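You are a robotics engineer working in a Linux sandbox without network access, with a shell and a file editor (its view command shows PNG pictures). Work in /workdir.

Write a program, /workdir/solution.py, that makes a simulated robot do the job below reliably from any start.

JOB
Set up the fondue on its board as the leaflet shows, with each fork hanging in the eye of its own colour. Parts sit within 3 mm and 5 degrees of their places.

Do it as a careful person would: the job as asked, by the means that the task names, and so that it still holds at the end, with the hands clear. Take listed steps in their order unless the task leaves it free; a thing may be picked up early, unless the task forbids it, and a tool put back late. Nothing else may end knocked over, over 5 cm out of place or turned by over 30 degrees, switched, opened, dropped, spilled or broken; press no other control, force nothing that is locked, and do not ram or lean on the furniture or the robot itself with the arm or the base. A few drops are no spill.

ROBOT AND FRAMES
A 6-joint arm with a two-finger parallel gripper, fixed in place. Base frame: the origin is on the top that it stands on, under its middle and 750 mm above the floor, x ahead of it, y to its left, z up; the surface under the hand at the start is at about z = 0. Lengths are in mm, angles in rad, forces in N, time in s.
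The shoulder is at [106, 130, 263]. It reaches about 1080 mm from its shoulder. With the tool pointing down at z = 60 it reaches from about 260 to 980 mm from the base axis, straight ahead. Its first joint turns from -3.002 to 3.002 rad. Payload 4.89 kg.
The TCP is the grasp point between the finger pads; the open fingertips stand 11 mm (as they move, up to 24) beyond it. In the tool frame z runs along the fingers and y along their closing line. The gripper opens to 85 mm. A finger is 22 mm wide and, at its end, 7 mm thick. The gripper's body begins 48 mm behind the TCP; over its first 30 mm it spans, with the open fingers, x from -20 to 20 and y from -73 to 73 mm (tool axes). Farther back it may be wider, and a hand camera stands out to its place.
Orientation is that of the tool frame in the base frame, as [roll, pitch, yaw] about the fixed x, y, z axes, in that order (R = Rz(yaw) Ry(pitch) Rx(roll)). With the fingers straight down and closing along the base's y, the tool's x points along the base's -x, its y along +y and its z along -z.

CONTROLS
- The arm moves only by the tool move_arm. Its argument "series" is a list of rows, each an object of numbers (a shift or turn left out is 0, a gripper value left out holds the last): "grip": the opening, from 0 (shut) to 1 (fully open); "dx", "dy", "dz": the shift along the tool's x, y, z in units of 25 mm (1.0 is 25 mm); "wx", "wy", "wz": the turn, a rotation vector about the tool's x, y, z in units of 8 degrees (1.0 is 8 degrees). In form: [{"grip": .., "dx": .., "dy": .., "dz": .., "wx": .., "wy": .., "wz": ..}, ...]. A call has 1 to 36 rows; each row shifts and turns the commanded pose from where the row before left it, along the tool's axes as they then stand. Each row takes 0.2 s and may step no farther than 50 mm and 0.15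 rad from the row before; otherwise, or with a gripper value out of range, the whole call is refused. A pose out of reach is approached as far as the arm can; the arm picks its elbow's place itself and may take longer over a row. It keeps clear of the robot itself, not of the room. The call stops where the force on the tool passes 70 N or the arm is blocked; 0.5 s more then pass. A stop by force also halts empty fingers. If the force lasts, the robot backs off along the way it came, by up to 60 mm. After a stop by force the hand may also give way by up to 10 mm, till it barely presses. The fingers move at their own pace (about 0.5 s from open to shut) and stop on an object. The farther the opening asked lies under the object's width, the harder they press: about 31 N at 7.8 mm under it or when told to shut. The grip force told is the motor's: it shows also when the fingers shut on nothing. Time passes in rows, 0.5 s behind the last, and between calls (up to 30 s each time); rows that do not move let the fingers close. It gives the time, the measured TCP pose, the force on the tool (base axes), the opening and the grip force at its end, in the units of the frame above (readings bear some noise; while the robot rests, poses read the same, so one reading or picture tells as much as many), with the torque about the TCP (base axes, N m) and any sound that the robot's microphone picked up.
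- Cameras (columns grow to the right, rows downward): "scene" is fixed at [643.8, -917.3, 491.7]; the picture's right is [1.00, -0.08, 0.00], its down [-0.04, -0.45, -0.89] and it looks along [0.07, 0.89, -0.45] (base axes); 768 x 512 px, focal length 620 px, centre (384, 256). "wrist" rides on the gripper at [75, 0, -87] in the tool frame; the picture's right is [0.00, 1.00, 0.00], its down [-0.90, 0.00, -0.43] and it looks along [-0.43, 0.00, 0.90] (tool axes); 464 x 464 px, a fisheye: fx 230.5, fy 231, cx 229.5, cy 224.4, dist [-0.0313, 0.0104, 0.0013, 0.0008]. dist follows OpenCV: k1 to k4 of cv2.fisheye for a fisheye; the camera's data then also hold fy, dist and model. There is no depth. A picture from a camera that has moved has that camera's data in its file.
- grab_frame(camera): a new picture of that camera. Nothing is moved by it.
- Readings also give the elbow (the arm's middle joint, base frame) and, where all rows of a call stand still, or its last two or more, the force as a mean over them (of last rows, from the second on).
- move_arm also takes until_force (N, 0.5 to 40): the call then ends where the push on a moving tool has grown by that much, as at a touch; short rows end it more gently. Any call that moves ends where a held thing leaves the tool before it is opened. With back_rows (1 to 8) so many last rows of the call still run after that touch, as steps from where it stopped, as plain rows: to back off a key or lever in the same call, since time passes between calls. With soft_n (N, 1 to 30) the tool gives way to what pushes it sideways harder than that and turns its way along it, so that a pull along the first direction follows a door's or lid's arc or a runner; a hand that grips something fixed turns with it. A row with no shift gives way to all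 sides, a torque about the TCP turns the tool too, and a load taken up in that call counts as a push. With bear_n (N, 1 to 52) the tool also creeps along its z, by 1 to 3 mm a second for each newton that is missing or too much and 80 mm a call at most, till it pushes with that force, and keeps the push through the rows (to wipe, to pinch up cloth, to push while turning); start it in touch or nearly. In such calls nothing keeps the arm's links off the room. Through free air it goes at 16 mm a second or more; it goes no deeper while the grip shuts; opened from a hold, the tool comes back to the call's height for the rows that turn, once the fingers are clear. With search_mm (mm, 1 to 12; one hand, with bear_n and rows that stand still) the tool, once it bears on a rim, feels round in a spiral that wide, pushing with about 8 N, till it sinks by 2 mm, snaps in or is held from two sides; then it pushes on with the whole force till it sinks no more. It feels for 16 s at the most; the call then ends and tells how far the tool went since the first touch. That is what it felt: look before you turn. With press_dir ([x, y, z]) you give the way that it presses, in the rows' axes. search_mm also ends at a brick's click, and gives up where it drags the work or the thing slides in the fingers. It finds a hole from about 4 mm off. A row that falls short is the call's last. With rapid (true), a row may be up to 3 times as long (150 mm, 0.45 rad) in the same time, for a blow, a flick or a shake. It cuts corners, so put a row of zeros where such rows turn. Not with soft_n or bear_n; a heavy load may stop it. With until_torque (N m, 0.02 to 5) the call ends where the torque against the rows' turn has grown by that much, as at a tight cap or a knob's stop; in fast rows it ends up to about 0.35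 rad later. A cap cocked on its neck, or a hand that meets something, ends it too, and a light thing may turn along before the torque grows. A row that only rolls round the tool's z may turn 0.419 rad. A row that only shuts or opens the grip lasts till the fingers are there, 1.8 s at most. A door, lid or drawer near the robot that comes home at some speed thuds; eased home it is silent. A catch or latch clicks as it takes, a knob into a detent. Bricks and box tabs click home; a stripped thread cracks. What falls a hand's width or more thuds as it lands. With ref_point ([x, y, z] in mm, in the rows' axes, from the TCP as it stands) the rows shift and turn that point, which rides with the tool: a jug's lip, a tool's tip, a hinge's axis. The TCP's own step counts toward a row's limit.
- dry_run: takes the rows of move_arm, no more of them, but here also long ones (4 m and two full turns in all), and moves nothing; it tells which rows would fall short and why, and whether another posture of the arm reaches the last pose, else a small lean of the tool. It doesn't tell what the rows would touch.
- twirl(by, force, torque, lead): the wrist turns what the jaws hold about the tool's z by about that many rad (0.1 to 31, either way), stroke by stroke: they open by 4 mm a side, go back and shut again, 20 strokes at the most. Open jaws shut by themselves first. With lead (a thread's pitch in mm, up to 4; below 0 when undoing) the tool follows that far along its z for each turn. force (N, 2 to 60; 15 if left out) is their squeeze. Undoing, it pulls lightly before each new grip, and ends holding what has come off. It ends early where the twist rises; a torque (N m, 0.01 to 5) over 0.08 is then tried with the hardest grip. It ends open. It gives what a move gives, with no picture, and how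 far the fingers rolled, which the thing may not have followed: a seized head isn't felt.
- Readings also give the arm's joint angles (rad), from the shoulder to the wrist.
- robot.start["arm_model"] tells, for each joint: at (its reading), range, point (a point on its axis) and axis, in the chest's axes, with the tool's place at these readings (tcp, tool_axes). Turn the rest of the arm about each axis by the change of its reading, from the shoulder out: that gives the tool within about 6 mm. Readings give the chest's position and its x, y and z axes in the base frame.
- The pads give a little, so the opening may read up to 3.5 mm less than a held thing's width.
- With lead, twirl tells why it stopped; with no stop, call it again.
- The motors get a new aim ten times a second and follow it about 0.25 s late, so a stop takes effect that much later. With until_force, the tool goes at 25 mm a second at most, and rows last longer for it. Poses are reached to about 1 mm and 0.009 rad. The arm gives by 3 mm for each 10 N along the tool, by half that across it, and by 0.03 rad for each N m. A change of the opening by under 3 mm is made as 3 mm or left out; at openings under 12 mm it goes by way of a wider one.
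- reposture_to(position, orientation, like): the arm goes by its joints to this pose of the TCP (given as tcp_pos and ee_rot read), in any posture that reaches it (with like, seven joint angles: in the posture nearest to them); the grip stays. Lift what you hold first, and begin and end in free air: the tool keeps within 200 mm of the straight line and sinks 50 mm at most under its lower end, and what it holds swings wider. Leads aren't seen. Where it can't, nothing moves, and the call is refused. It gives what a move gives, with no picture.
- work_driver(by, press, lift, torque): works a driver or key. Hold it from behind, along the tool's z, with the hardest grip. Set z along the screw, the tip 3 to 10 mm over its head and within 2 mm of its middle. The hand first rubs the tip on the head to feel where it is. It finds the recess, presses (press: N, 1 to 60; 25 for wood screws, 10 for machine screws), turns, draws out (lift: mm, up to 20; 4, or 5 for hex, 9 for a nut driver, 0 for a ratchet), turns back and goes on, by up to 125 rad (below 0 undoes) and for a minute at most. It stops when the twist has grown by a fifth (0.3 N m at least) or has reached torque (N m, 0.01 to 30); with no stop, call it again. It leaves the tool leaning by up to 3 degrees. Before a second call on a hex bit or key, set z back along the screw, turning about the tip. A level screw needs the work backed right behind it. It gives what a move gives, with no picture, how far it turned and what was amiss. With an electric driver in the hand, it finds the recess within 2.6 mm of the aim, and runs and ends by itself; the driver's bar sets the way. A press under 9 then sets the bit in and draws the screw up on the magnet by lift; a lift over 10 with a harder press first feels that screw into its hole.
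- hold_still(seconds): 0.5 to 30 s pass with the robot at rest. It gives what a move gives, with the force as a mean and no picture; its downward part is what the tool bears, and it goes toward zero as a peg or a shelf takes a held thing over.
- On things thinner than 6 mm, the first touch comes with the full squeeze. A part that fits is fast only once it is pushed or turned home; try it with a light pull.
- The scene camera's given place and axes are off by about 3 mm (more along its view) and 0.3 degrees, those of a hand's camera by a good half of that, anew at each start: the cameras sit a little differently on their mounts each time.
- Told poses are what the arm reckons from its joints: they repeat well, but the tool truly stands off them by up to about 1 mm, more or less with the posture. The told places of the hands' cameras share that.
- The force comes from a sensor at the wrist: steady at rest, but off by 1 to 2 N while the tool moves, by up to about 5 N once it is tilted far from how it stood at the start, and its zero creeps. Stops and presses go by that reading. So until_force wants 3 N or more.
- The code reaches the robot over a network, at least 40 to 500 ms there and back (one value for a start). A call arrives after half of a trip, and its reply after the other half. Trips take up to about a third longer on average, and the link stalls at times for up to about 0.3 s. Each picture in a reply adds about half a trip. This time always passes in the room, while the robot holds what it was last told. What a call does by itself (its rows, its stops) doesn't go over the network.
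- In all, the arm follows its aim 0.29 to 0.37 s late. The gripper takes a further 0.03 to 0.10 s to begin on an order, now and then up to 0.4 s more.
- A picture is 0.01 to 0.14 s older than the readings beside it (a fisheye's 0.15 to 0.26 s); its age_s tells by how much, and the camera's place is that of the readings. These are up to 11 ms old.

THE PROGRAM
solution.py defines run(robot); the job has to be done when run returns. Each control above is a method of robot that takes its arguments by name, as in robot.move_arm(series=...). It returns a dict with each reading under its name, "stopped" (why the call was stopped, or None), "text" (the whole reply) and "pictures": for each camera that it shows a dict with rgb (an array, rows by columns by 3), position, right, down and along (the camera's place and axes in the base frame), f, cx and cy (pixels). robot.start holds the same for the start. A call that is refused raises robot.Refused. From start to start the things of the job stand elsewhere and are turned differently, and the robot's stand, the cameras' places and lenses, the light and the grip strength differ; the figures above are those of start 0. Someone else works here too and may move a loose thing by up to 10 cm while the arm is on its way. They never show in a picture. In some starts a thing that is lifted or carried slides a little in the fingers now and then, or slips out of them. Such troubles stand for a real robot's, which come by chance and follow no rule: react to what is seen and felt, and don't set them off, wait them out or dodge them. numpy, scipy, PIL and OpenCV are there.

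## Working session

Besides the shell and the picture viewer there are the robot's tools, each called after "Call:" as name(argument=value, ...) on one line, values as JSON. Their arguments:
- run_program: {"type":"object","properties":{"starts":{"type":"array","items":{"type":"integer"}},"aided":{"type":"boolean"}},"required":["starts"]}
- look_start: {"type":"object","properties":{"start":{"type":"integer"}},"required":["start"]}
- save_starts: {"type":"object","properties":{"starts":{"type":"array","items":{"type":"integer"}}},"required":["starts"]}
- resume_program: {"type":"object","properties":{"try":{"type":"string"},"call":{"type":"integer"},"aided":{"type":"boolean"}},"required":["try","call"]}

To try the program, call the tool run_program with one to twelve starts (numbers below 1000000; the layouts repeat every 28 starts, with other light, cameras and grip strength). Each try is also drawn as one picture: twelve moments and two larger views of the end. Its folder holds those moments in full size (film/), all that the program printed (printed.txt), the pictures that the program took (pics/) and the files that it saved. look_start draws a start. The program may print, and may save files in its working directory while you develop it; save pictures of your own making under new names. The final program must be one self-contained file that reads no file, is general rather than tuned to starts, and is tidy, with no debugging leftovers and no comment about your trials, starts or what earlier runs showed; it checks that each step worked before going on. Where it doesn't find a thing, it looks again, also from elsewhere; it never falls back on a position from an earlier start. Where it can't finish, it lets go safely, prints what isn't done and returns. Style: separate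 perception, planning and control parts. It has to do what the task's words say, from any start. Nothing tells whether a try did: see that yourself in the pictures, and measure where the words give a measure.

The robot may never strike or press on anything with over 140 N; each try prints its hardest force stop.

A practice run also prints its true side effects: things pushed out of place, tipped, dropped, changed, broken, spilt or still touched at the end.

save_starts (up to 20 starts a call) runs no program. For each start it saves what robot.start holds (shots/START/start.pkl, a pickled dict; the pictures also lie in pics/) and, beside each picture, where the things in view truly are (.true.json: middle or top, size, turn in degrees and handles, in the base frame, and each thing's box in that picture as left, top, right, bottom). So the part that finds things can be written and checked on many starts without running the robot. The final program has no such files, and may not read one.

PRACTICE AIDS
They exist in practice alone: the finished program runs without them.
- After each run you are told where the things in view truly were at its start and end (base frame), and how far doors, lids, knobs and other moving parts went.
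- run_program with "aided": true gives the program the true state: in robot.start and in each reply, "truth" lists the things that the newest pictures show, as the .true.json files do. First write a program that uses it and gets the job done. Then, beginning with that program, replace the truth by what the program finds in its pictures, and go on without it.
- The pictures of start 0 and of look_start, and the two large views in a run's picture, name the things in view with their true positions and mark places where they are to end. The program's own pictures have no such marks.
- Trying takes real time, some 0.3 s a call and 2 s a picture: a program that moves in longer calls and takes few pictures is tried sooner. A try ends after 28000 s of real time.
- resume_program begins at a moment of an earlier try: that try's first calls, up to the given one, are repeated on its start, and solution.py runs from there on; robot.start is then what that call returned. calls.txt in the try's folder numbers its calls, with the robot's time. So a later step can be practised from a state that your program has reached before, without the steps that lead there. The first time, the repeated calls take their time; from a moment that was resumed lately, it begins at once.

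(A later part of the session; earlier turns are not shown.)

```bash
cd /workdir && ls && wc -l src/* && cat src/a_head.py src/b_set.py
```

```text
base.py
cam0.py
data.py
dev.py
e1.py
e2.py
e3.py
e4.py
e5.py
e6.py
ed.py
final.py
kin0.py
layouts.py
lib.py
m3.py
meas.py
meas2.py
mk.sh
mont.py
ov.py
pics
runs
shots
solution.py
src
start0
t1.py
t10.py
t2.py
t3.py
t4.py
t5.py
t6.py
t7.py
t8.py
t9.py
v
  147 src/a_head.py
  161 src/b_set.py
   57 src/c0_world.py
  228 src/c1_fit.py
  129 src/c2_find.py
  145 src/d_kin.py
  174 src/e2_grasp.py
   69 src/e_route.py
  102 src/f_arm.py
  114 src/g_job.py
 1326 total
"""Sets up the fondue set on its board, in the order of the leaflet.

Parts of this file: geometry helpers, the set's measures, perception, planning, control, the job.
Lengths are in mm and angles in rad. A pose is a 4 x 4 matrix in the base frame.
"""
from copy import copy
from dataclasses import dataclass

import cv2
import numpy as np
from scipy.spatial import ConvexHull
from scipy.spatial.transform import Rotation

# ======================================================================================
# Geometry helpers
# ======================================================================================

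X, Y, Z = np.eye(3)
DEG = np.pi / 180
TURN = 2 * np.pi


def unit(v):
    v = np.asarray(v, float)
    return v / (np.linalg.norm(v, axis=-1, keepdims=True) + 1e-12)


def pose(position=(0, 0, 0), rotation=np.eye(3)):
    T = np.eye(4)
    T[:3, :3], T[:3, 3] = rotation, position
    return T


def shift(x=0.0, y=0.0, z=0.0):
    return pose((x, y, z))


def spin(axis, angle):
    return pose(rotation=Rotation.from_rotvec(np.asarray(axis, float) * angle).as_matrix())


def step(delta):
    """The pose made of a shift (first three) and a rotation vector (last three)."""
    return pose(delta[:3], Rotation.from_rotvec(delta[3:]).as_matrix())


def difference(A, B):
    """The shift and rotation vector that lead from A to B, in A's axes."""
    D = inverse(A) @ B
    return np.r_[D[:3, 3], Rotation.from_matrix(D[:3, :3]).as_rotvec()]


def inverse(T):
    return pose(-T[:3, :3].T @ T[:3, 3], T[:3, :3].T)


def carry(T, points):
    return np.asarray(points, float) @ T[:3, :3].T + T[:3, 3]


def moved(T, by):
    return pose(T[:3, 3] + by, T[:3, :3])


def flat(x, y, z=0.0, yaw=0.0):
    return shift(x, y, z) @ spin(Z, yaw)


def yaw_of(T):
    return np.arctan2(T[1, 0], T[0, 0])


def lean_of(T):
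    return np.arccos(np.clip(T[2, 2], -1, 1))


def wrap(angle, period=TURN):
    return (angle + period / 2) % period - period / 2


def heading(angle):
    return np.stack([np.cos(angle), np.sin(angle), np.zeros_like(angle)], -1)


def hand_down(yaw=0.0, lean=0.0):
    """Fingers down, with the camera looking toward yaw; a positive lean points them away from yaw."""
    return spin(Z, yaw) @ spin(Y, lean + np.pi)


def fingertip(gap):
    """How far the fingertips stand beyond the TCP; the fingers swing on parallel links."""
    return np.sqrt(57.5 ** 2 - (gap / 2 - 5.5) ** 2) - 33.2


@dataclass
class Box:
    frame: np.ndarray
    low: tuple
    high: tuple

    def placed(self, T):
        return Box(T @ self.frame, self.low, self.high)

    def distance(self, points):
        p = carry(inverse(self.frame), points)
        d = np.maximum(self.low - p, p - self.high)
        return np.linalg.norm(np.maximum(d, 0), axis=-1) + np.minimum(d.max(-1), 0)

    def hides(self, points, eye):
        back = inverse(self.frame)
        p = carry(back, points)
        d = carry(back, eye) - p + 1e-9
        a, b = (self.low - p) / d, (self.high - p) / d
        return np.maximum(np.minimum(a, b).max(-1), 0) < np.minimum(np.maximum(a, b).min(-1), 1)


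@dataclass
class Tube:
    """A cylinder round its frame's z axis, hollow if it has a bore."""
    frame: np.ndarray
    radius: float
    low: float
    high: float
    bore: float = -1e3

    def placed(self, T):
        return Tube(T @ self.frame, self.radius, self.low, self.high, self.bore)

    def distance(self, points):
        p = carry(inverse(self.frame), points)
        r = np.hypot(p[..., 0], p[..., 1])
        a = np.maximum(r - self.radius, self.bore - r)
        b = np.maximum(self.low - p[..., 2], p[..., 2] - self.high)
        return np.hypot(np.maximum(a, 0), np.maximum(b, 0)) + np.minimum(np.maximum(a, b), 0)

    def hides(self, points, eye, skin=0.8):
        back = inverse(self.frame)
        p = carry(back, points)
        d = carry(back, eye) - p + 1e-9
        a, b = (self.low + skin - p[:, 2]) / d[:, 2], (self.high - skin - p[:, 2]) / d[:, 2]
        t0, t1 = np.maximum(np.minimum(a, b), 0), np.minimum(np.maximum(a, b), 1)
        nearest = np.clip(-np.sum(p[:, :2] * d[:, :2], 1) / np.sum(d[:, :2] ** 2, 1), t0, t1)
        r0, r1, rn = (np.linalg.norm(p[:, :2] + t[:, None] * d[:, :2], axis=1) for t in (t0, t1, nearest))
        return (t0 < t1) & (rn < self.radius - skin) & (np.maximum(r0, r1) > self.bore + skin)


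ORIGIN = np.eye(4)


# ======================================================================================
# The fondue set: measures, outlines and looks
# ======================================================================================

# Weights of red, green and blue that make a surface stand out from what lies round it.
BRIGHT, DARK = np.array([0.3, 0.4, 0.3]), np.array([-0.3, -0.4, -0.3])
BRASS, WOOD = np.array([0.4, 0.6, -0.3]), np.array([-0.1, -0.3, -0.6])
CUES = {"red": np.array([0.8, -0.4, -0.4]), "yellow": np.array([0.4, 0.4, -0.8]),
        "green": np.array([-0.6, 1.0, -0.4]), "blue": np.array([-0.7, -0.1, 0.8])}
COLOURS = tuple(CUES)

EDGE = np.dtype([("at", float, 3), ("along", float, 3), ("cap", float, 3), ("wall", float, 3), ("cue", float, 3),
                 ("girth", float), ("either", bool), ("contour", bool)])


def edges(count, **values):
    out = np.zeros(count, EDGE)
    for name, value in values.items():
        out[name] = value
    return out


def rim(radius, z, cue, centre=(0, 0), bore=False, under=False, either=False, contour=False):
    """A round edge between a flat face and a wall. The cue is high on the face's side, or on either side.

    A contour edge counts only where it is seen against the background."""
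    count = int(np.clip(2.2 * radius, 18, 90))
    out = heading(np.arange(count) * TURN / count)
    return edges(count, at=out * radius + (*centre, z), along=np.cross(Z, out), cap=-Z if under else Z,
                 wall=-out if bore else out, cue=cue, either=either, contour=contour)


def border(a, b, cue, count=24):
    """A straight contour edge of a top face that lies to the left of the way from a to b."""
    along = unit(np.subtract(b, a))
    return edges(count, at=np.linspace(a, b, count + 2)[1:-1], along=along, cap=Z, wall=np.cross(along, Z),
                 cue=cue, contour=True)


def rod(a, b, radii, cue, count=12, either=False):
    """Both flanks of a round rod."""
    return np.concatenate([edges(count, at=np.linspace(a, b, count), along=unit(np.subtract(b, a)), cue=cue,
                                 girth=side * np.linspace(*radii, count), either=either) for side in (-1, 1)])


def ring_of_balls(radius, z, size):
    count = max(1, int(np.ceil(TURN * radius / (1.3 * size))))
    return [(*(radius * heading(a)[:2]), z, size) for a in np.arange(count) * TURN / count]


def corner_balls(xs, ys):
    return np.array([(x, y, 0, 0) for x in xs for y in ys], float)


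@dataclass
class Shape:
    """A rigid thing in its own frame, which has z up when the thing is in its place."""
    outline: np.ndarray
    solids: list
    balls: np.ndarray  # (x, y, z, radius); they cover a part, and mark the foot of any other thing
    symmetry: int = 0  # 0 for a round thing, else how many turned poses look the same


BOARD_TOP = 16.0
BURNER, SNUFFER_SEAT = np.array([-60.0, 0.0]), np.array([52.0, -50.0])
LEGS = 58 * heading(np.array([90, 210, 330]) * DEG)[:, :2]
EYES = np.array([(118.0, y, 134.0) for y in (-57, -19, 19, 57)])
HANDLE_TURN = -90 * DEG
LEAFLET_SLANT = 62 * DEG
FORK_HANDLE, FORK_RADIUS, FORK_BLADE, FORK_REST_HEIGHT = 66.0, 7.0, 110.0, 20.0


def brass_ring(centre, outer, inner, z):
    return [rim(outer, z, BRASS, centre), rim(inner, z, BRASS, centre, bore=True)]


def eye_outline(index, colour):
    centre, z = EYES[index, :2], EYES[index, 2]
    return np.concatenate([rim(11.6, z, CUES[colour], centre, contour=True),
                           rim(6.4, z, BRIGHT, centre, bore=True, either=True)])


def board_shape(eye_colours=()):
    corners = [(-150, -90, 14.5), (150, -90, 14.5), (150, 90, 14.5), (-150, 90, 14.5)]
    outline = [border(corners[i - 1], corners[i], WOOD) for i in range(4)]
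    outline += brass_ring(BURNER, 34.1, 31.0, 24) + brass_ring(SNUFFER_SEAT, 26.1, 23.0, 24)
    for leg in LEGS:
        outline += brass_ring(BURNER + leg, 9.7, 6.8, 26)
    outline += [eye_outline(i, colour) for i, colour in enumerate(eye_colours)]
    solids = [Box(ORIGIN, (-149, -89, 0), (149, 89, 13.5))]
    solids += [Tube(shift(*BURNER), 34, 14, 23.5, 31), Tube(shift(*SNUFFER_SEAT), 26, 14, 23.5, 23)]
    solids += [Tube(shift(*(BURNER + leg)), 9.6, 14, 25.5, 6.8) for leg in LEGS]
    solids += [Tube(shift(118, y), 5, 14, 135) for y in (-82, 82)]
    solids += [Tube(shift(*eye[:2]), 11.5, 121, 134, 6.4) for eye in EYES]
    solids += [Box(ORIGIN, (113, y - 8, 123), (123, y + 8, 132)) for y in (-76, -38, 0, 38, 76)]
    return Shape(np.concatenate(outline), solids, corner_balls((-150, 150), (-90, 90)), 1)


def fork_shape(colour):
    """The origin is the handle's shoulder, which comes to rest on the eye; the tines spread along x."""
    cue = CUES[colour]
    outline = [rod((0, 0, 3), (0, 0, 61), (7, 7), cue, 18), rim(7, 0, cue, under=True),
               rim(5, FORK_HANDLE, cue, contour=True),
               rod((0, 0, -21), (0, 0, -82), (1.8, 1.8), BRIGHT, 18, either=True)]
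    balls = [(0, 0, z, 8) for z in range(5, 66, 14)] + [(0, 0, -z, 4) for z in range(10, 111, 12)]
    return Shape(np.concatenate(outline), [Tube(ORIGIN, 7, 0, FORK_HANDLE), Tube(ORIGIN, 0.8, -FORK_BLADE, 0)],
                 np.array(balls, float), 1)


SHAPES = {
    "burner cup": Shape(
        np.concatenate([rim(29, 24, BRIGHT, either=True), rim(25.7, 24, BRIGHT, bore=True),
                        rim(25.7, 3.5, BRIGHT)]),
        [Tube(ORIGIN, 29, 0, 24, 25.7)], np.array(ring_of_balls(17, 12, 14))),
    "fuel tin": Shape(
        np.concatenate([rim(20, 40, CUES["blue"]), rim(23.5, 40, BRIGHT, either=True),
                        rim(22.3, 0, DARK, under=True, contour=True)]),
        [Tube(ORIGIN, 22.3, 0, 40), Tube(ORIGIN, 23.5, 34, 40)],
        np.array(ring_of_balls(11, 12, 14) + ring_of_balls(11, 28, 14))),
    "flame ring": Shape(
        np.concatenate([rim(27.3, 15.7, CUES["yellow"], contour=True), rim(10.8, 16, BRASS, bore=True),
                        rim(28.3, 0, CUES["yellow"], under=True, contour=True)]),
        [Tube(ORIGIN, 27.5, 0, 15.7, 10.8)], np.array(ring_of_balls(19, 8, 10))),
    "snuffer": Shape(
        np.concatenate([rim(8.7, 30, DARK, contour=True), rim(20.3, 8, BRIGHT, either=True),
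                        rod((0, 0, 19), (0, 0, 28), (8.8, 8.8), DARK, 5)]),
        [Tube(ORIGIN, 20.3, 0, 8), Tube(ORIGIN, 8.7, 17, 30)], np.array(ring_of_balls(13, 7, 9) + [(0, 0, 22, 11)])),
    "iron stand": Shape(
        np.concatenate([rim(64, 85.5, DARK, contour=True), rim(46, 85.5, DARK, bore=True, contour=True),
                        rim(64, 74.5, DARK, under=True, contour=True),
                        rim(46, 74.5, DARK, bore=True, under=True, contour=True)]
                       + [rod((*leg, 6), (*leg, 70), (4, 4), DARK) for leg in LEGS]),
        [Tube(ORIGIN, 64, 74.5, 85.5, 46)] + [Tube(shift(*leg), 4, 0, 75) for leg in LEGS],
        np.array(ring_of_balls(55, 80, 11) + [(*leg, z, 6) for leg in LEGS for z in range(5, 75, 12)]), 3),
    "fondue pot": Shape(
        np.concatenate([rim(70, 71.5, CUES["red"], contour=True), rim(65, 71.5, CUES["red"], bore=True),
                        rod((78, 0, 56), (124, 0, 60), (8.6, 11.3), CUES["red"], 16)]),
        [Tube(ORIGIN, 70, 20, 71.5, 65), Tube(ORIGIN, 62, 0, 20),
         Tube(shift(z=58) @ spin(Y, 90 * DEG), 10.5, 70, 131)],
        np.array(ring_of_balls(52, 55, 19) + ring_of_balls(45, 22, 22) + [(x, 0, 58, 13) for x in (82, 100, 119)]), 1),
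    "pot lid": Shape(
        np.concatenate([rim(70.8, 9.5, CUES["red"]), rim(12.5, 38, -CUES["red"] + DARK, contour=True),
                        rim(12.5, 27, -CUES["red"] + DARK, under=True, contour=True)]),
        [Tube(ORIGIN, 70.8, 0, 9.5), Tube(ORIGIN, 12.5, 27, 38), Tube(ORIGIN, 6, 10, 27)],
        np.array(ring_of_balls(63, 8, 9) + ring_of_balls(35, 12, 12) + [(0, 0, 28, 14)])),
    **{f"{colour} fork": fork_shape(colour) for colour in COLOURS},
    "fork rest": Shape(edges(0), [Box(ORIGIN, (-63, -72, 0), (107, 72, 5))]
                       + [Box(shift(x), (-5, -72, 0), (5, 72, 24)) for x in (-42, 55)],
                       corner_balls((-63, 107), (-72, 72))),
    "leaflet": Shape(edges(0), [Box(shift(0, -27, 133) @ spin(X, LEAFLET_SLANT), (-222, -155, -8), (222, 160, 12)),
                                Box(ORIGIN, (-215, 0, 0), (215, 105, 200))], corner_balls((-210, 210), (-96, 96))),
}
BOARD = "fondue board"
FORKS = [f"{colour} fork" for colour in COLOURS]


def lying(x, y, z, direction):
    """The pose of a fork that lies with its shoulder here and its tines toward direction."""
    return flat(x, y, z, direction - 90 * DEG) @ spin(X, 90 * DEG)
```

```bash
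cd /workdir && cat src/c0_world.py src/c1_fit.py
```

```text
@dataclass
class Part:
    """Where a part goes and how it is taken."""
    seat: np.ndarray  # its pose on the board
    entry: float  # how far it sinks from first meeting its seat
    hover: float  # the height over its seat at which it is brought in
    width: float = 0.0  # of what the fingers close on
    height: float = 0.0  # of the pads' lowest corner over the part's foot
    radius: float = 0.0  # of the hold from the part's axis, where it is taken by its wall


PARTS = {
    "burner cup": Part(flat(*BURNER, 18), 7, 45, 58, 11),
    "fuel tin": Part(flat(*BURNER, 22), 20, 55, 48, 25),
    "flame ring": Part(flat(*BURNER, 50), 12, 48, 57, 3),
    "snuffer": Part(flat(*SNUFFER_SEAT, 18), 7, 45, 18, 15),
    "iron stand": Part(flat(*BURNER, 18), 9, 85, 19.4, 66, 54.3),
    "fondue pot": Part(flat(*BURNER, 97, HANDLE_TURN), 7, 45, 6, 44, 67),
    "pot lid": Part(flat(*BURNER, 162.5), 7, 42, 25.5, 23),
    **{fork: Part(ORIGIN, FORK_BLADE, FORK_BLADE + 28) for fork in FORKS},
}


class World:
    """Where things are believed to be."""

    def __init__(self):
        self.shapes = {**SHAPES, BOARD: board_shape()}
        self.poses, self.eye_colours, self.seated = {}, [], []
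        self.table = None

    def solids(self, *without):
        return [solid.placed(T) for name, T in self.poses.items() if name not in without
                for solid in self.shapes[name].solids]

    def seat(self, name):
        if name in FORKS:
            return self.poses[BOARD] @ pose(EYES[self.eye_colours.index(name.split()[0])])
        return self.poses[BOARD] @ PARTS[name].seat

    def with_poses(self, changes):
        """A copy in which some things stand elsewhere, or are gone (None)."""
        other = copy(self)
        other.poses = {name: T for name, T in {**self.poses, **changes}.items() if T is not None}
        return other

    def outline_table(self):
        """The table reaches at least as far as the things that stand on it."""
        feet = [circle(100)]
        for name, T in self.poses.items():
            feet.append(carry(T, self.shapes[name].balls[:, :3])[:, :2])
        self.table = ConvexHull(np.vstack(feet)).equations

    def depth_on_table(self, points):
        return -(points[..., :2] @ self.table[:, :2].T + self.table[:, 2]).max(-1)


# ======================================================================================
# Perception: pictures, and the fit of an outline to their edges
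# ======================================================================================

def hand_solids(tool, gap):
    """What the hand hides from its own camera."""
    tip, half = fingertip(gap), gap / 2
    solids = [Box(tool, (-40, -75, -200), (22, 75, tip - 44))]
    for frame in (tool, tool @ spin(Z, np.pi)):
        solids += [Box(frame, (-12.5, half - 1, tip - 44), (12.5, half + 10, tip + 1.5)),
                   Box(frame, (-20, half - 3, tip - 60), (20, half + 26, tip - 33))]
    return solids


def ramp(value, low, high):
    return np.clip((value - low) / (high - low), 0, 1)


def surface_looks(rgb):
    hue, saturation, value = cv2.split(cv2.cvtColor(cv2.GaussianBlur(rgb, (0, 0), 0.6), cv2.COLOR_RGB2HSV))
    value = value / np.percentile(value, 85)

    def tint(middle, width, vivid):
        return ramp(np.abs(wrap(hue - middle, 360)), width + 4, width - 3) * ramp(saturation, vivid / 2.5, vivid)

    return {"red": tint(-3, 13, 0.3), "yellow": tint(55, 18, 0.3), "green": tint(125, 30, 0.3),
            "blue": tint(214, 22, 0.4), "wood": tint(24, 12, 0.22),
            "dark": ramp(value, 0.8, 0.5), "grey": ramp(saturation, 0.4, 0.15),
            "pale": ramp(value, 0.4, 0.65) * ramp(saturation, 0.35, 0.15)}


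class View:
    """One picture with its camera. The mount is the correction of the camera's told place."""

    def __init__(self, picture, tool, gap, mount):
        self.told = pose(picture["position"], Rotation.from_matrix(
            np.column_stack([picture["right"], picture["down"], picture["along"]])).as_matrix())
        self.lens = {key: picture.get(key) for key in ("f", "fy", "cx", "cy", "dist")}
        self.tool, self.gap, self.mount = tool, gap, mount
        self.hand = hand_solids(tool, gap)
        rgb = np.asarray(picture["rgb"], np.float32)
        self.rgb = np.minimum(rgb * self.white_balance(rgb), 255)
        soft = cv2.GaussianBlur(self.rgb, (0, 0), 0.5)
        self.looks = {}
        self.slopes = [cv2.Scharr(soft, cv2.CV_32F, *order, scale=1 / 32) for order in ((1, 0), (0, 1))]

    @staticmethod
    def white_balance(rgb):
        """Gains that make the pale table grey."""
        pixels = rgb[::3, ::3].reshape(-1, 3)
        high, low = pixels.max(1), pixels.min(1)
        pale = pixels[(high < 250) & (high > 130) & (low > 0.66 * high)]
        if len(pale) < 100:
            return np.ones(3, np.float32)
        white = np.median(pale / pale.mean(1, keepdims=True), 0)
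        return (white.max() / white).astype(np.float32)

    @property
    def camera(self):
        return self.told @ self.mount

    def project(self, points):
        p, lens = carry(inverse(self.camera), points), self.lens
        r = np.hypot(p[..., 0], p[..., 1]) + 1e-9
        t = np.arctan2(r, p[..., 2])
        k = lens["dist"]
        bent = t * (1 + t ** 2 * (k[0] + t ** 2 * (k[1] + t ** 2 * (k[2] + t ** 2 * k[3])))) / r
        return np.stack([lens["f"] * bent * p[..., 0] + lens["cx"], lens["fy"] * bent * p[..., 1] + lens["cy"]], -1)

    def inside(self, pixels):
        return np.linalg.norm(pixels - (self.lens["cx"], self.lens["cy"]), axis=-1) < 0.93 * self.lens["f"]

    def sees(self, points, solids=()):
        seen = self.inside(self.project(points))
        for solid in [*self.hand, *solids]:
            seen &= ~solid.hides(points, self.camera[:3, 3])
        return seen

    @staticmethod
    def sample(image, pixels):
        pixels = np.asarray(pixels, np.float32)
        return cv2.remap(image, pixels[..., 0], pixels[..., 1], cv2.INTER_LINEAR)

    def look(self, name):
        """How much each pixel looks like this kind of surface, from 0 to 1; "free" is what the hand doesn't hide."""
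        if not self.looks:
            self.looks = surface_looks(self.rgb)
            rows, columns = np.mgrid[:self.rgb.shape[0]:4, :self.rgb.shape[1]:4] + 1.5
            x, y = (columns - self.lens["cx"]) / self.lens["f"], (rows - self.lens["cy"]) / self.lens["fy"]
            t = np.hypot(x, y)
            t_true = t * (1 - self.lens["dist"][0] * t ** 2)
            rays = np.stack([x * np.sin(t_true) / t, y * np.sin(t_true) / t, np.cos(t_true)], -1)
            free = self.sees(carry(self.camera, 400 * rays.reshape(-1, 3))).reshape(t.shape).astype(np.float32)
            self.looks["free"] = cv2.resize(cv2.erode(free, np.ones((3, 3))), self.rgb.shape[1::-1])
        return self.looks[name]

    def colour_at(self, points):
        return self.sample(self.rgb, self.project(points)[None])[0]


class Trace:
    """The visible part of a shape's outline in one view."""

    def __init__(self, view, shape, T, others=()):
        self.view, e = view, shape.outline
        points = carry(T, e["at"])
        along, cap, wall = (e[key] @ T[:3, :3].T for key in ("along", "cap", "wall"))
        sight = unit(view.camera[:3, 3] - points)
        flank = np.cross(along, sight)
        is_rod = e["girth"] != 0
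        points = points + unit(flank) * e["girth"][:, None]
        cap_seen, wall_seen = np.sum(cap * sight, 1) > 0, np.sum(wall * sight, 1) > 0
        outward = np.where(is_rod[:, None], flank * e["girth"][:, None], np.where(cap_seen[:, None], wall, cap))
        keep = is_rod | np.where(e["contour"], cap_seen != wall_seen, cap_seen | wall_seen)
        keep &= np.linalg.norm(flank, axis=1) > 0.25
        keep &= view.sees(points + 0.7 * sight, [*(s.placed(T) for s in shape.solids), *others])
        self.edges, self.points = e[keep], points[keep]
        self.pixels = view.project(self.points)
        tangent = unit(view.project(self.points + 0.1 * along[keep]) - self.pixels)
        normal = tangent[:, ::-1] * (1, -1)
        away = view.project(self.points + 0.1 * unit(outward[keep])) - self.pixels
        self.normals = normal * np.sign(np.sum(normal * away, 1))[:, None]

    def __len__(self):
        return len(self.points)

    def contrast(self, offsets):
        """The cue's fall across each edge point, at these offsets along its normal, in levels per pixel."""
        at = self.pixels[:, None] + np.asarray(offsets)[None, :, None] * self.normals[:, None]
        dx, dy = (np.einsum("nkc,nc->nk", View.sample(s, at), self.edges["cue"]) for s in self.view.slopes)
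        across = -(dx * self.normals[:, :1] + dy * self.normals[:, 1:])
        sideways = np.abs(dx * self.normals[:, 1:] - dy * self.normals[:, :1])
        return np.where(self.edges["either"][:, None], np.abs(across), across) - 0.5 * sideways

    def match(self, reach):
        """For each point, the offset of the best edge within reach and a weight for it."""
        offsets = np.arange(-reach - 1, reach + 1.01, 0.5)
        c = self.contrast(offsets)
        c = (c[:, :-2] + 2 * c[:, 1:-1] + c[:, 2:]) / 4
        offsets, rows = offsets[1:-1], np.arange(len(c))
        peak = (c[:, 1:-1] >= c[:, :-2]) & (c[:, 1:-1] >= c[:, 2:]) & (c[:, 1:-1] > 1.5)
        merit = peak * np.sqrt(np.abs(c[:, 1:-1])) * np.exp(-0.5 * (offsets[1:-1] / reach) ** 2)
        k = merit.argmax(1) + 1
        before, best, after = c[rows, k - 1], c[rows, k], c[rows, k + 1]
        fine = np.clip(0.25 * (before - after) / (before - 2 * best + after - 1e-6), -0.25, 0.25)
        return offsets[k] + fine, peak.any(1) * best ** 2 / (best ** 2 + 25)

    def motion(self, frame):
        """How each point moves along its normal, in pixels, as it is shifted and turned in this frame."""
        pull = np.stack([np.sum((self.view.project(self.points + 0.1 * axis) - self.pixels) * self.normals, 1)
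                         for axis in np.eye(3)], 1) / 0.1
        return np.hstack([pull @ frame[:3, :3], np.cross(self.points - frame[:3, 3], pull) @ frame[:3, :3]])


@dataclass
class Fit:
    pose: np.ndarray
    support: float  # the share of the visible outline that lies on edges
    points: int


EDGE_NOISE = 0.9  # px; wide, since neighbouring points err together
ON_TABLE = np.array([20, 20, 0.15, 0.001, 0.001, 0.3])


def robust(offsets, weights, reach):
    return weights / (1 + (offsets / (0.25 + 0.2 * reach)) ** 2) / EDGE_NOISE ** 2


def likeness(views, shape, T, others=(), slack=1.0):
    """A quick measure, 0 to 1, of how well the outline lies on edges at this pose."""
    traces = [t for t in (Trace(view, shape, T, others) for view in views) if len(t)]
    if not traces:
        return 0.0
    c = np.maximum(np.concatenate([t.contrast([-slack, 0, slack]).max(1) for t in traces]), 0)
    return float(np.sum(c / (c + 6)) / (len(c) + 8))


def fit_pose(views, shape, guess, freedom=ON_TABLE, frame=None, others=(), reaches=(4, 3, 2, 1.5, 1.5, 1.5)):
    """Pulls the outline onto the edges. Freedom is the spread of the guess along and about the frame's axes."""
    frame = flat(*guess[:3, 3]) if frame is None else frame
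    delta = np.zeros(6)

    def current():
        return frame @ step(delta) @ inverse(frame) @ guess

    for reach in reaches:
        H, g = np.diag(freedom ** -2.0), -delta * freedom ** -2.0
        for view in views:
            trace = Trace(view, shape, current(), others)
            if len(trace):
                offsets, weights = trace.match(reach)
                J = trace.motion(moved(frame, frame[:3, :3] @ delta[:3]))
                Jw = J.T * robust(offsets, weights, reach)
                H, g = H + Jw @ J, g + Jw @ offsets
        delta += np.linalg.solve(H, g)
    matches = [t.match(1.5) for t in (Trace(view, shape, current(), others) for view in views) if len(t)]
    count = sum(len(offsets) for offsets, _ in matches)
    hits = sum(np.sum((np.abs(offsets) < 0.9) * weights) for offsets, weights in matches)
    return Fit(current(), hits / max(count, 1), count)


def calibrate(views, shape, guess, others=()):
    """Finds the camera's mount together with the pose of a thing on the table; the views share the mount."""
    mount, mount_error, T = views[0].mount, np.zeros(6), guess
    spread = np.r_[ON_TABLE, 2.0, 2.0, 2.5, 0.004, 0.004, 0.004, np.full(3 * len(views), 0.35)]
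    sways = np.zeros((len(views), 3))
    for reach in (4, 3, 3, 2, 2, 1.5, 1.5, 1.5):
        H = np.diag(spread ** -2.0)
        g = -np.r_[0, 0, T[2, 3] - guess[2, 3], 0, 0, 0, mount_error, sways.ravel()] * spread ** -2.0
        frame = flat(*T[:3, 3])
        for i, view in enumerate(views):
            trace = Trace(view, shape, moved(T, sways[i]), others)
            if len(trace):
                offsets, weights = trace.match(reach)
                J = np.zeros((len(trace), len(spread)))
                J[:, :6], J[:, 6:12] = trace.motion(frame), -trace.motion(view.camera)
                J[:, 12 + 3 * i:15 + 3 * i] = J[:, :3]
                Jw = J.T * robust(offsets, weights, reach)
                H, g = H + Jw @ J, g + Jw @ offsets
        delta = np.linalg.solve(H, g)
        T = frame @ step(delta[:6] * (1, 1, 1, 0, 0, 1)) @ inverse(frame) @ T
        mount_error += delta[6:12]
        sways += delta[12:].reshape(-1, 3)
        mount[:] = step(mount_error)
    return T
```

```bash
cd /workdir && cat src/c2_find.py src/d_kin.py src/e_route.py
```

```text
# ======================================================================================
# Perception: finding things
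# ======================================================================================

class Floorplan:
    """What several views show, laid on level planes and seen from above."""

    def __init__(self, views, low, high, cell):
        self.views, self.low, self.cell = views, np.array(low[:2], float), cell
        self.size = tuple(int(n) for n in 4 * np.ceil((np.array(high[:2]) - self.low) / cell / 4))
        self.maps = {}

    def layers(self, z):
        """Each view with the pixel and the weight of each cell of the plane at this height."""
        x, y = np.meshgrid(*(self.low[i] + self.cell * (np.arange(0, self.size[i], 4) + 1.5) for i in (0, 1)))
        points = np.stack([x, y, np.full_like(x, z)], -1)
        for view in self.views:
            sight = view.camera[:3, 3] - points
            weight = np.clip(sight[..., 2], 0, None) * 400 ** 3 / np.linalg.norm(sight, axis=-1) ** 4
            pixels = cv2.resize(view.project(points).astype(np.float32), self.size)
            yield view, pixels, cv2.resize(weight.astype(np.float32), self.size) * view.sample(view.look("free"), pixels)

    def blend(self, key, z, draw, unseen):
        if (key, z) not in self.maps:
            total, weights = 0.004 * unseen, 0.004
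            for view, pixels, weight in self.layers(z):
                total, weights = total + weight * draw(view, pixels), weights + weight
            self.maps[key, z] = total / weights
        return self.maps[key, z]

    def look(self, name, z):
        return self.blend(name, z, lambda view, pixels: view.sample(view.look(name), pixels), 0.3)

    def slope(self, cue, either, z):
        """The cue's gradient as complex numbers of size up to one; their angle is doubled where the sign is free."""
        def draw(view, pixels):
            image = cv2.GaussianBlur(view.sample(view.rgb @ np.float32(cue), pixels), (0, 0), 0.7)
            g = (cv2.Sobel(image, cv2.CV_32F, 1, 0) + 1j * cv2.Sobel(image, cv2.CV_32F, 0, 1)) / 8
            return g * g / (np.abs(g) ** 2 + 36) if either else -g / np.sqrt(np.abs(g) ** 2 + 36)
        return self.blend((tuple(cue), either), z, draw, 0.0)

    def gather(self, image, offsets, weights):
        """For each cell, the weighted sum of the image at these offsets from it."""
        cells = np.round(offsets / self.cell).astype(int)
        pad = np.abs(cells).max()
        image, total = np.pad(image, pad, mode="edge"), 0
        for (i, j), weight in zip(cells + pad, weights):
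            total = total + weight * image[j:j + self.size[1], i:i + self.size[0]]
        return total


def circle(*radii):
    return np.vstack([r * heading(np.arange(n) * TURN / n)[:, :2] for r in radii for n in [int(min(r, 14)) + 4]])


def lattice(xs, ys):
    return np.array([(x, y) for x in xs for y in ys], float)


def on_leaflet(look, up, *across):
    return look, round(133 + up * np.sin(LEAFLET_SLANT)), lattice(across, [up * np.cos(LEAFLET_SLANT) - 27])


def fork_signs(colour):
    return [(colour, 0, lattice(range(-58, -5, 8), [-2, 2])), ("not " + colour, 0, lattice(range(-58, -5, 16), [-14, 14])),
            ("not " + colour, 0, lattice([-76, 10], [-3, 3]))]


# What a thing shows from above: kinds of surface, each at a height and at points round the thing's origin.
SIGNS = {
    "fondue board": [("wood", 16, lattice(range(-135, 136, 45), [-78, -30, 30, 78])),
                     ("not wood", 16, lattice(range(-120, 121, 40), [-108, 108])),
                     ("not wood", 16, lattice([-168, 168], range(-60, 61, 30)))],
    "leaflet": [on_leaflet("red", -80, -120, -108, 72, 92), on_leaflet("dark", -80, 115, 130),
                on_leaflet("pale", -80, -170, -30, 0, 30, 175), on_leaflet("red", 4, 39, 137),
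                on_leaflet("dark", 76, -170, -150), on_leaflet("blue", 76, 48), on_leaflet("pale", 76, 5, 85)],
    "burner cup": [("grey", 24, circle(12, 24)), ("pale", 0, circle(42))],
    "fuel tin": [("blue", 40, circle(6, 15)), ("not blue", 40, circle(32))],
    "flame ring": [("yellow", 16, circle(16, 24)), ("not yellow", 16, circle(4, 37))],
    "snuffer": [("dark", 27, circle(3)), ("not dark", 9, circle(16)), ("grey", 9, circle(16))],
    "iron stand": [("dark", 85, circle(55)), ("grey", 85, circle(55)), ("not dark", 85, circle(34, 74))],
    "fondue pot": [("red", 70, circle(68)), ("not red", 70, circle(25, 55))],
    "pot lid": [("red", 12, circle(35, 50, 64)), ("not red", 12, circle(82)), ("not red", 36, circle(5))],
    **{f"{colour} fork": fork_signs(colour) for colour in COLOURS},
}
TURN_STEPS = {"fondue board": np.arange(0, 180, 4) * DEG, "leaflet": np.arange(0, 360, 4) * DEG,
              **{f"{colour} fork": np.arange(0, 180, 7.5) * DEG for colour in COLOURS}}


def sign_score(plan, name, z, yaw):
    turn, score = spin(Z, yaw)[:2, :2], 1.0
    for look, height, points in SIGNS[name]:
        image = plan.look(look.split()[-1], z + height)
        share = plan.gather(image, points @ turn.T, np.full(len(points), np.float32(1 / len(points))))
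        score = score * (0.03 + 0.97 * (1 - share if look.startswith("not") else share))
    return score


def rim_score(plan, shape, z):
    """How well the shape's level, upward-facing rims lie on edges."""
    e = shape.outline[(shape.outline["girth"] == 0) & (shape.outline["cap"][:, 2] > 0)]
    kinds = np.column_stack([e["cue"], e["either"], e["at"][:, 2]])
    total = 0
    for kind in np.unique(kinds, axis=0):
        group = e[(kinds == kind).all(1)]
        out = (group["wall"][:, 0] - 1j * group["wall"][:, 1]).astype(np.complex64)
        total = total + plan.gather(plan.slope(kind[:3], bool(kind[3]), z + kind[4]), group["at"][:, :2],
                                    out ** 2 if kind[3] else out).real
    return np.maximum(total / len(e), 0)


def candidates(plan, name, z=0.0, count=3):
    """The likeliest (score, x, y, yaw) of a thing whose origin is at this height."""
    best, best_yaw = np.zeros(plan.size[::-1]), np.zeros(plan.size[::-1])
    for yaw in TURN_STEPS.get(name, [0.0]):
        score = sign_score(plan, name, z, yaw)
        best_yaw[score > best] = yaw
        best = np.maximum(best, score)
    if name not in TURN_STEPS:
        best = np.sqrt(best) * rim_score(plan, SHAPES[name], z)
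    best = cv2.GaussianBlur(best, (0, 0), 1.2 if name in TURN_STEPS else 0.5)
    found = []
    for _ in range(count):
        j, i = np.unravel_index(best.argmax(), best.shape)
        found.append((float(best[j, i]), *(plan.low + plan.cell * np.array([i, j])), best_yaw[j, i]))
        cv2.circle(best, (int(i), int(j)), int(35 / plan.cell), 0, -1)
    return found


# ======================================================================================
# Planning: kinematics and clearance
# ======================================================================================

class Kinematics:
    """Closed-form kinematics of the arm, for many postures at once."""

    def __init__(self, start):
        model = start["arm_model"]
        at, points = np.array(model["at"]), np.array(model["point"])
        side, reach = heading(at[0] + np.pi / 2), np.array(model["axis"][5])

        def in_plane(v):
            return np.linalg.norm(v - side * (v @ side))

        self.base = points[0] + start["chest position"]
        self.upper = in_plane(points[3] - points[1])
        self.fore = in_plane(points[4] - points[3])
        self.offset = (points[5] - points[0]) @ side
        self.link = abs((points[6] - points[5]) @ reach)
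        self.tool = (model["tcp"] - points[5]) @ model["axis"][6]
        self.limits = np.delete(np.array(model["range"]), 2, axis=0)

    def links(self, q):
        """For postures (n, 6): the sideways axis, elbow, three wrist points and tool poses."""
        q = np.atleast_2d(q)
        out, side = heading(q[:, 0]), heading(q[:, 0] + np.pi / 2)

        def swing(angle):
            return np.sin(angle)[:, None] * out + np.cos(angle)[:, None] * Z

        pitch = q[:, 1] + q[:, 2] - q[:, 3]
        link = swing(pitch + np.pi / 2)
        elbow = self.base + self.upper * swing(q[:, 1])
        first = elbow + self.fore * swing(q[:, 1] + q[:, 2])
        second = first + self.offset * side
        third = second + self.link * link
        z = np.cos(q[:, 4:5]) * side - np.sin(q[:, 4:5]) * swing(pitch)
        x = -np.cos(q[:, 5:6]) * link - np.sin(q[:, 5:6]) * np.cross(z, link)
        T = np.tile(np.eye(4), (len(q), 1, 1))
        T[:, :3] = np.stack([x, np.cross(z, x), z, third + self.tool * z], -1)
        return side, elbow, first, second, third, T

    def forward(self, q):
        return self.links(q)[-1]

    def solve(self, T):
        """Postures for poses (n, 4, 4), with the elbow up and the wrist bent as at the start; NaN where none is."""
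        T = np.asarray(T).reshape(-1, 4, 4)
        x, z = T[:, :3, 0], T[:, :3, 2]
        centre = T[:, :3, 3] - self.tool * z - self.base
        with np.errstate(invalid="ignore", divide="ignore"):
            q1 = np.arctan2(centre[:, 1], centre[:, 0]) - np.arcsin(self.offset / np.hypot(*centre[:, :2].T))
            out, side = heading(q1), heading(q1 + np.pi / 2)
            q5 = np.arccos(np.sum(side * z, 1))
            pitch = np.arctan2(-np.sum(z * out, 1), -z[:, 2])
            link = np.cos(pitch)[:, None] * out - np.sin(pitch)[:, None] * Z
            first = centre - self.link * link
            a, b = np.sum(first * out, 1), first[:, 2]
            q3 = np.arccos((a * a + b * b - self.upper ** 2 - self.fore ** 2) / (2 * self.upper * self.fore))
        q2 = np.arctan2(a, b) - np.arctan2(self.fore * np.sin(q3), self.upper + self.fore * np.cos(q3))
        q6 = np.arctan2(-np.sum(x * np.cross(z, link), 1), -np.sum(x * link, 1))
        middle = self.limits.mean(1)
        return middle + wrap(np.stack([q1, q2, q3, q2 + q3 - pitch, q5, q6], 1) - middle)

    def slack(self, q):
        """The angle left to the nearest joint limit or stretched-out posture."""
        room = np.minimum(q - self.limits[:, 0], self.limits[:, 1] - q)
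        room[..., 2] = np.minimum(room[..., 2], q[..., 2] - 0.10)
        return np.nan_to_num(np.minimum(room.min(-1), np.abs(q[..., 4]) - 0.25), nan=-1.0)


def finger_balls(gap):
    """Balls (x, y, z, radius) in the tool frame that cover the finger pads."""
    tip = fingertip(gap)
    return np.array([(x, s * (gap / 2 + 4), tip - back, 5) for s in (-1, 1) for x in (-6.5, 6.5)
                     for back in (5, 15, 26)])


def hand_balls(gap):
    """Balls that cover the finger links, the gripper's body and its camera."""
    tip = fingertip(gap)
    balls = [(0, 0, z, 40) for z in (-105, -130, -155)] + [(81, 0, -98, 22), (54, 0, -114, 18), (-30, 0, -105, 22)]
    for s in (-1, 1):
        balls += [(x, s * (gap / 2 + 8), tip - 36, 9) for x in (-6, 6)]
        balls += [(0, s * (gap / 2 + 10), tip - 53, 18), (0, s * (36 + gap / 4), -62, 19), (0, s * 18, -70, 24),
                  (0, s * (42 + gap / 5), -86, 14)]
    return np.array(balls, float)


ROBOT_STAND = [Box(ORIGIN, (-125, -218, 55), (152, 115, 104)), Tube(ORIGIN, 105, 0, 60),
               Tube(shift(60), 76, 100, 200), Tube(shift(60), 62, 200, 330), Tube(shift(-85, -175), 30, 100, 1200)]


def segment_distance(points, a, b):
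    """Distances of points (n, m, 3) from the segments a to b (n, 3)."""
    ab = (b - a)[:, None]
    p = points - a[:, None]
    t = np.clip(np.sum(p * ab, -1) / np.sum(ab * ab, -1), 0, 1)
    return np.linalg.norm(p - t[..., None] * ab, axis=-1)


class Clearance:
    """How far the arm, the hand and a load stay beyond their safe distances from everything."""
    ARM_MARGIN, HAND_MARGIN, FINGER_MARGIN, LOAD_MARGIN, SELF_MARGIN = 8, 5, 1, 12, 14

    def __init__(self, kinematics, solids):
        self.kin, self.solids = kinematics, list(solids)

    def arm_balls(self, q):
        side, elbow, first, second, third, T = self.kin.links(q)
        link, z = unit(third - second), T[:, :3, 2]
        balls = [(elbow + (first - elbow) * t + 7 * side, 40) for t in np.arange(0.34, 0.98, 0.07)]
        balls += [(first + side * d, 42) for d in (-13, 15, 43, 71, 100)]
        balls += [(second + link * d, 42) for d in (-20, 8, 36, 64)]
        balls += [(third + z * d, 42) for d in (-20, 6, 32, 58)]
        return np.stack([b[0] for b in balls], 1), np.array([b[1] for b in balls], float), (side, elbow, first, T)

    def __call__(self, q, gap, load=None):
        """The least spare distance for each of the postures q; below zero is too close."""
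        arm, arm_r, (side, elbow, first, T) = self.arm_balls(q)
        groups = [(hand_balls(gap), self.HAND_MARGIN), (finger_balls(gap), self.FINGER_MARGIN)]
        if load is not None:
            groups.append((load, self.LOAD_MARGIN))
        local = np.vstack([g[0] for g in groups])
        riding = np.einsum("nij,mj->nmi", T[:, :3, :3], local[:, :3]) + T[:, None, :3, 3]
        centres, radii = np.concatenate([arm, riding], 1), np.r_[arm_r, local[:, 3]]
        margins = np.concatenate([np.full(len(arm_r), self.ARM_MARGIN)] + [np.full(len(g), m) for g, m in groups])
        is_pad = margins == self.FINGER_MARGIN

        things = np.where(is_pad, centres[..., 2] + 40, centres[..., 2])
        for solid in self.solids:
            things = np.minimum(things, solid.distance(centres))
        spare = (things - radii - margins) * np.where(is_pad, 5, 1)

        body = np.min([solid.distance(centres) for solid in ROBOT_STAND], 0)
        base = np.broadcast_to(self.kin.base, side.shape)
        body = np.minimum(body, segment_distance(centres, base, base + 140 * side) - 62)
        upper = segment_distance(centres, base + 138 * side, elbow + 138 * side) - 52
        body[:, 10:] = np.minimum(body, upper)[:, 10:]
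        fore = segment_distance(riding, elbow + 7 * side, first + 7 * side) - 42
        body[:, len(arm_r):] = np.minimum(body[:, len(arm_r):], fore)
        return np.minimum(spare, body - radii - self.SELF_MARGIN).min(1)


# ======================================================================================
# Planning: routes
# ======================================================================================

JOINT_SLACK = 0.04


def between(corners, pace=0.04):
    """Postures along the straight lines in joint space through these corners."""
    legs = [np.linspace(a, b, int(np.abs(b - a).max() / pace) + 2)[1:] for a, b in zip(corners, corners[1:])]
    return np.vstack([corners[0], *legs])


def straight(A, B, pace=4.0):
    """Poses along the straight line from A to B."""
    d = difference(A, B)
    count = int(max(np.linalg.norm(d[:3]), 300 * np.linalg.norm(d[3:])) / pace) + 2
    return np.array([A @ step(d * t) for t in np.linspace(0, 1, count)])


def raised(kin, q, height):
    """The posture with the same turn of the tool at this height, drawn toward the arm's easy range if need be."""
    T = kin.forward(q)[0]
    out = unit((T[:3, 3] - kin.base) * (1, 1, 0))
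    for draw in (0, -40, 40, -90, 90, -160, 160):
        found = kin.solve(moved(T, max(height - T[2, 3], 0) * Z + draw * out))[0]
        if kin.slack(found) > JOINT_SLACK and np.abs(found - q).max() < 1.2:
            return found
    return q


def plan_route(clearance, start, goal, gap, load=None, upright=None):
    """Postures from start to goal that keep clear of everything, or None.

    Upright is a direction in the tool frame that has to keep pointing up."""
    kin = clearance.kin
    ends = np.minimum(clearance(np.array([start, goal]), gap, load), 25) - 1
    best, best_cost = None, np.inf
    for height in (None, 130, 190, 260, 340, 440):
        over = [start, goal] if height is None else [raised(kin, start, height), raised(kin, goal, height)]
        middle = (over[0] + over[1]) / 2
        hub = np.r_[middle[0], 0.1, 1.65, 1.75, np.pi / 2, middle[5]]
        for vias in ([], [raised(kin, middle, (height or 0) + 90)], [hub]):
            corners = [start, over[0], *vias, over[1], goal]
            path = between(corners)
            tools = kin.forward(path)
            if upright is not None and (tools[:, 2, :3] @ upright).min() < np.cos(20 * DEG):
                continue
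            from_ends = [np.linalg.norm(tools[:, :3, 3] - tools[k, :3, 3], axis=1) for k in (0, -1)]
            wanted = np.minimum(np.minimum(ends[0] + 0.1 * from_ends[0], ends[1] + 0.1 * from_ends[1]), 15)
            lack = np.max(wanted - clearance(path, gap, load))
            if lack > max(0, min(ends.min(), 10)):
                continue
            cost = np.linalg.norm(np.diff(tools[:, :3, 3], axis=0), axis=1).sum() + 40 * max(lack, 0)
            cost += 60 * np.abs(np.diff(path, axis=0)).max(1).sum()
            if cost < best_cost:
                best, best_cost = path, cost
    return best


CAMERA_IN_TOOL = pose((75, 0, -87)) @ spin(Y, -25.4 * DEG)


def looking_at(target, distance, yaw, slant):
    """The tool pose whose camera looks at target, toward yaw and slanted this much from straight down."""
    camera = moved(hand_down(yaw, -slant), target) @ shift(z=-distance)
    return camera @ inverse(CAMERA_IN_TOOL)
```

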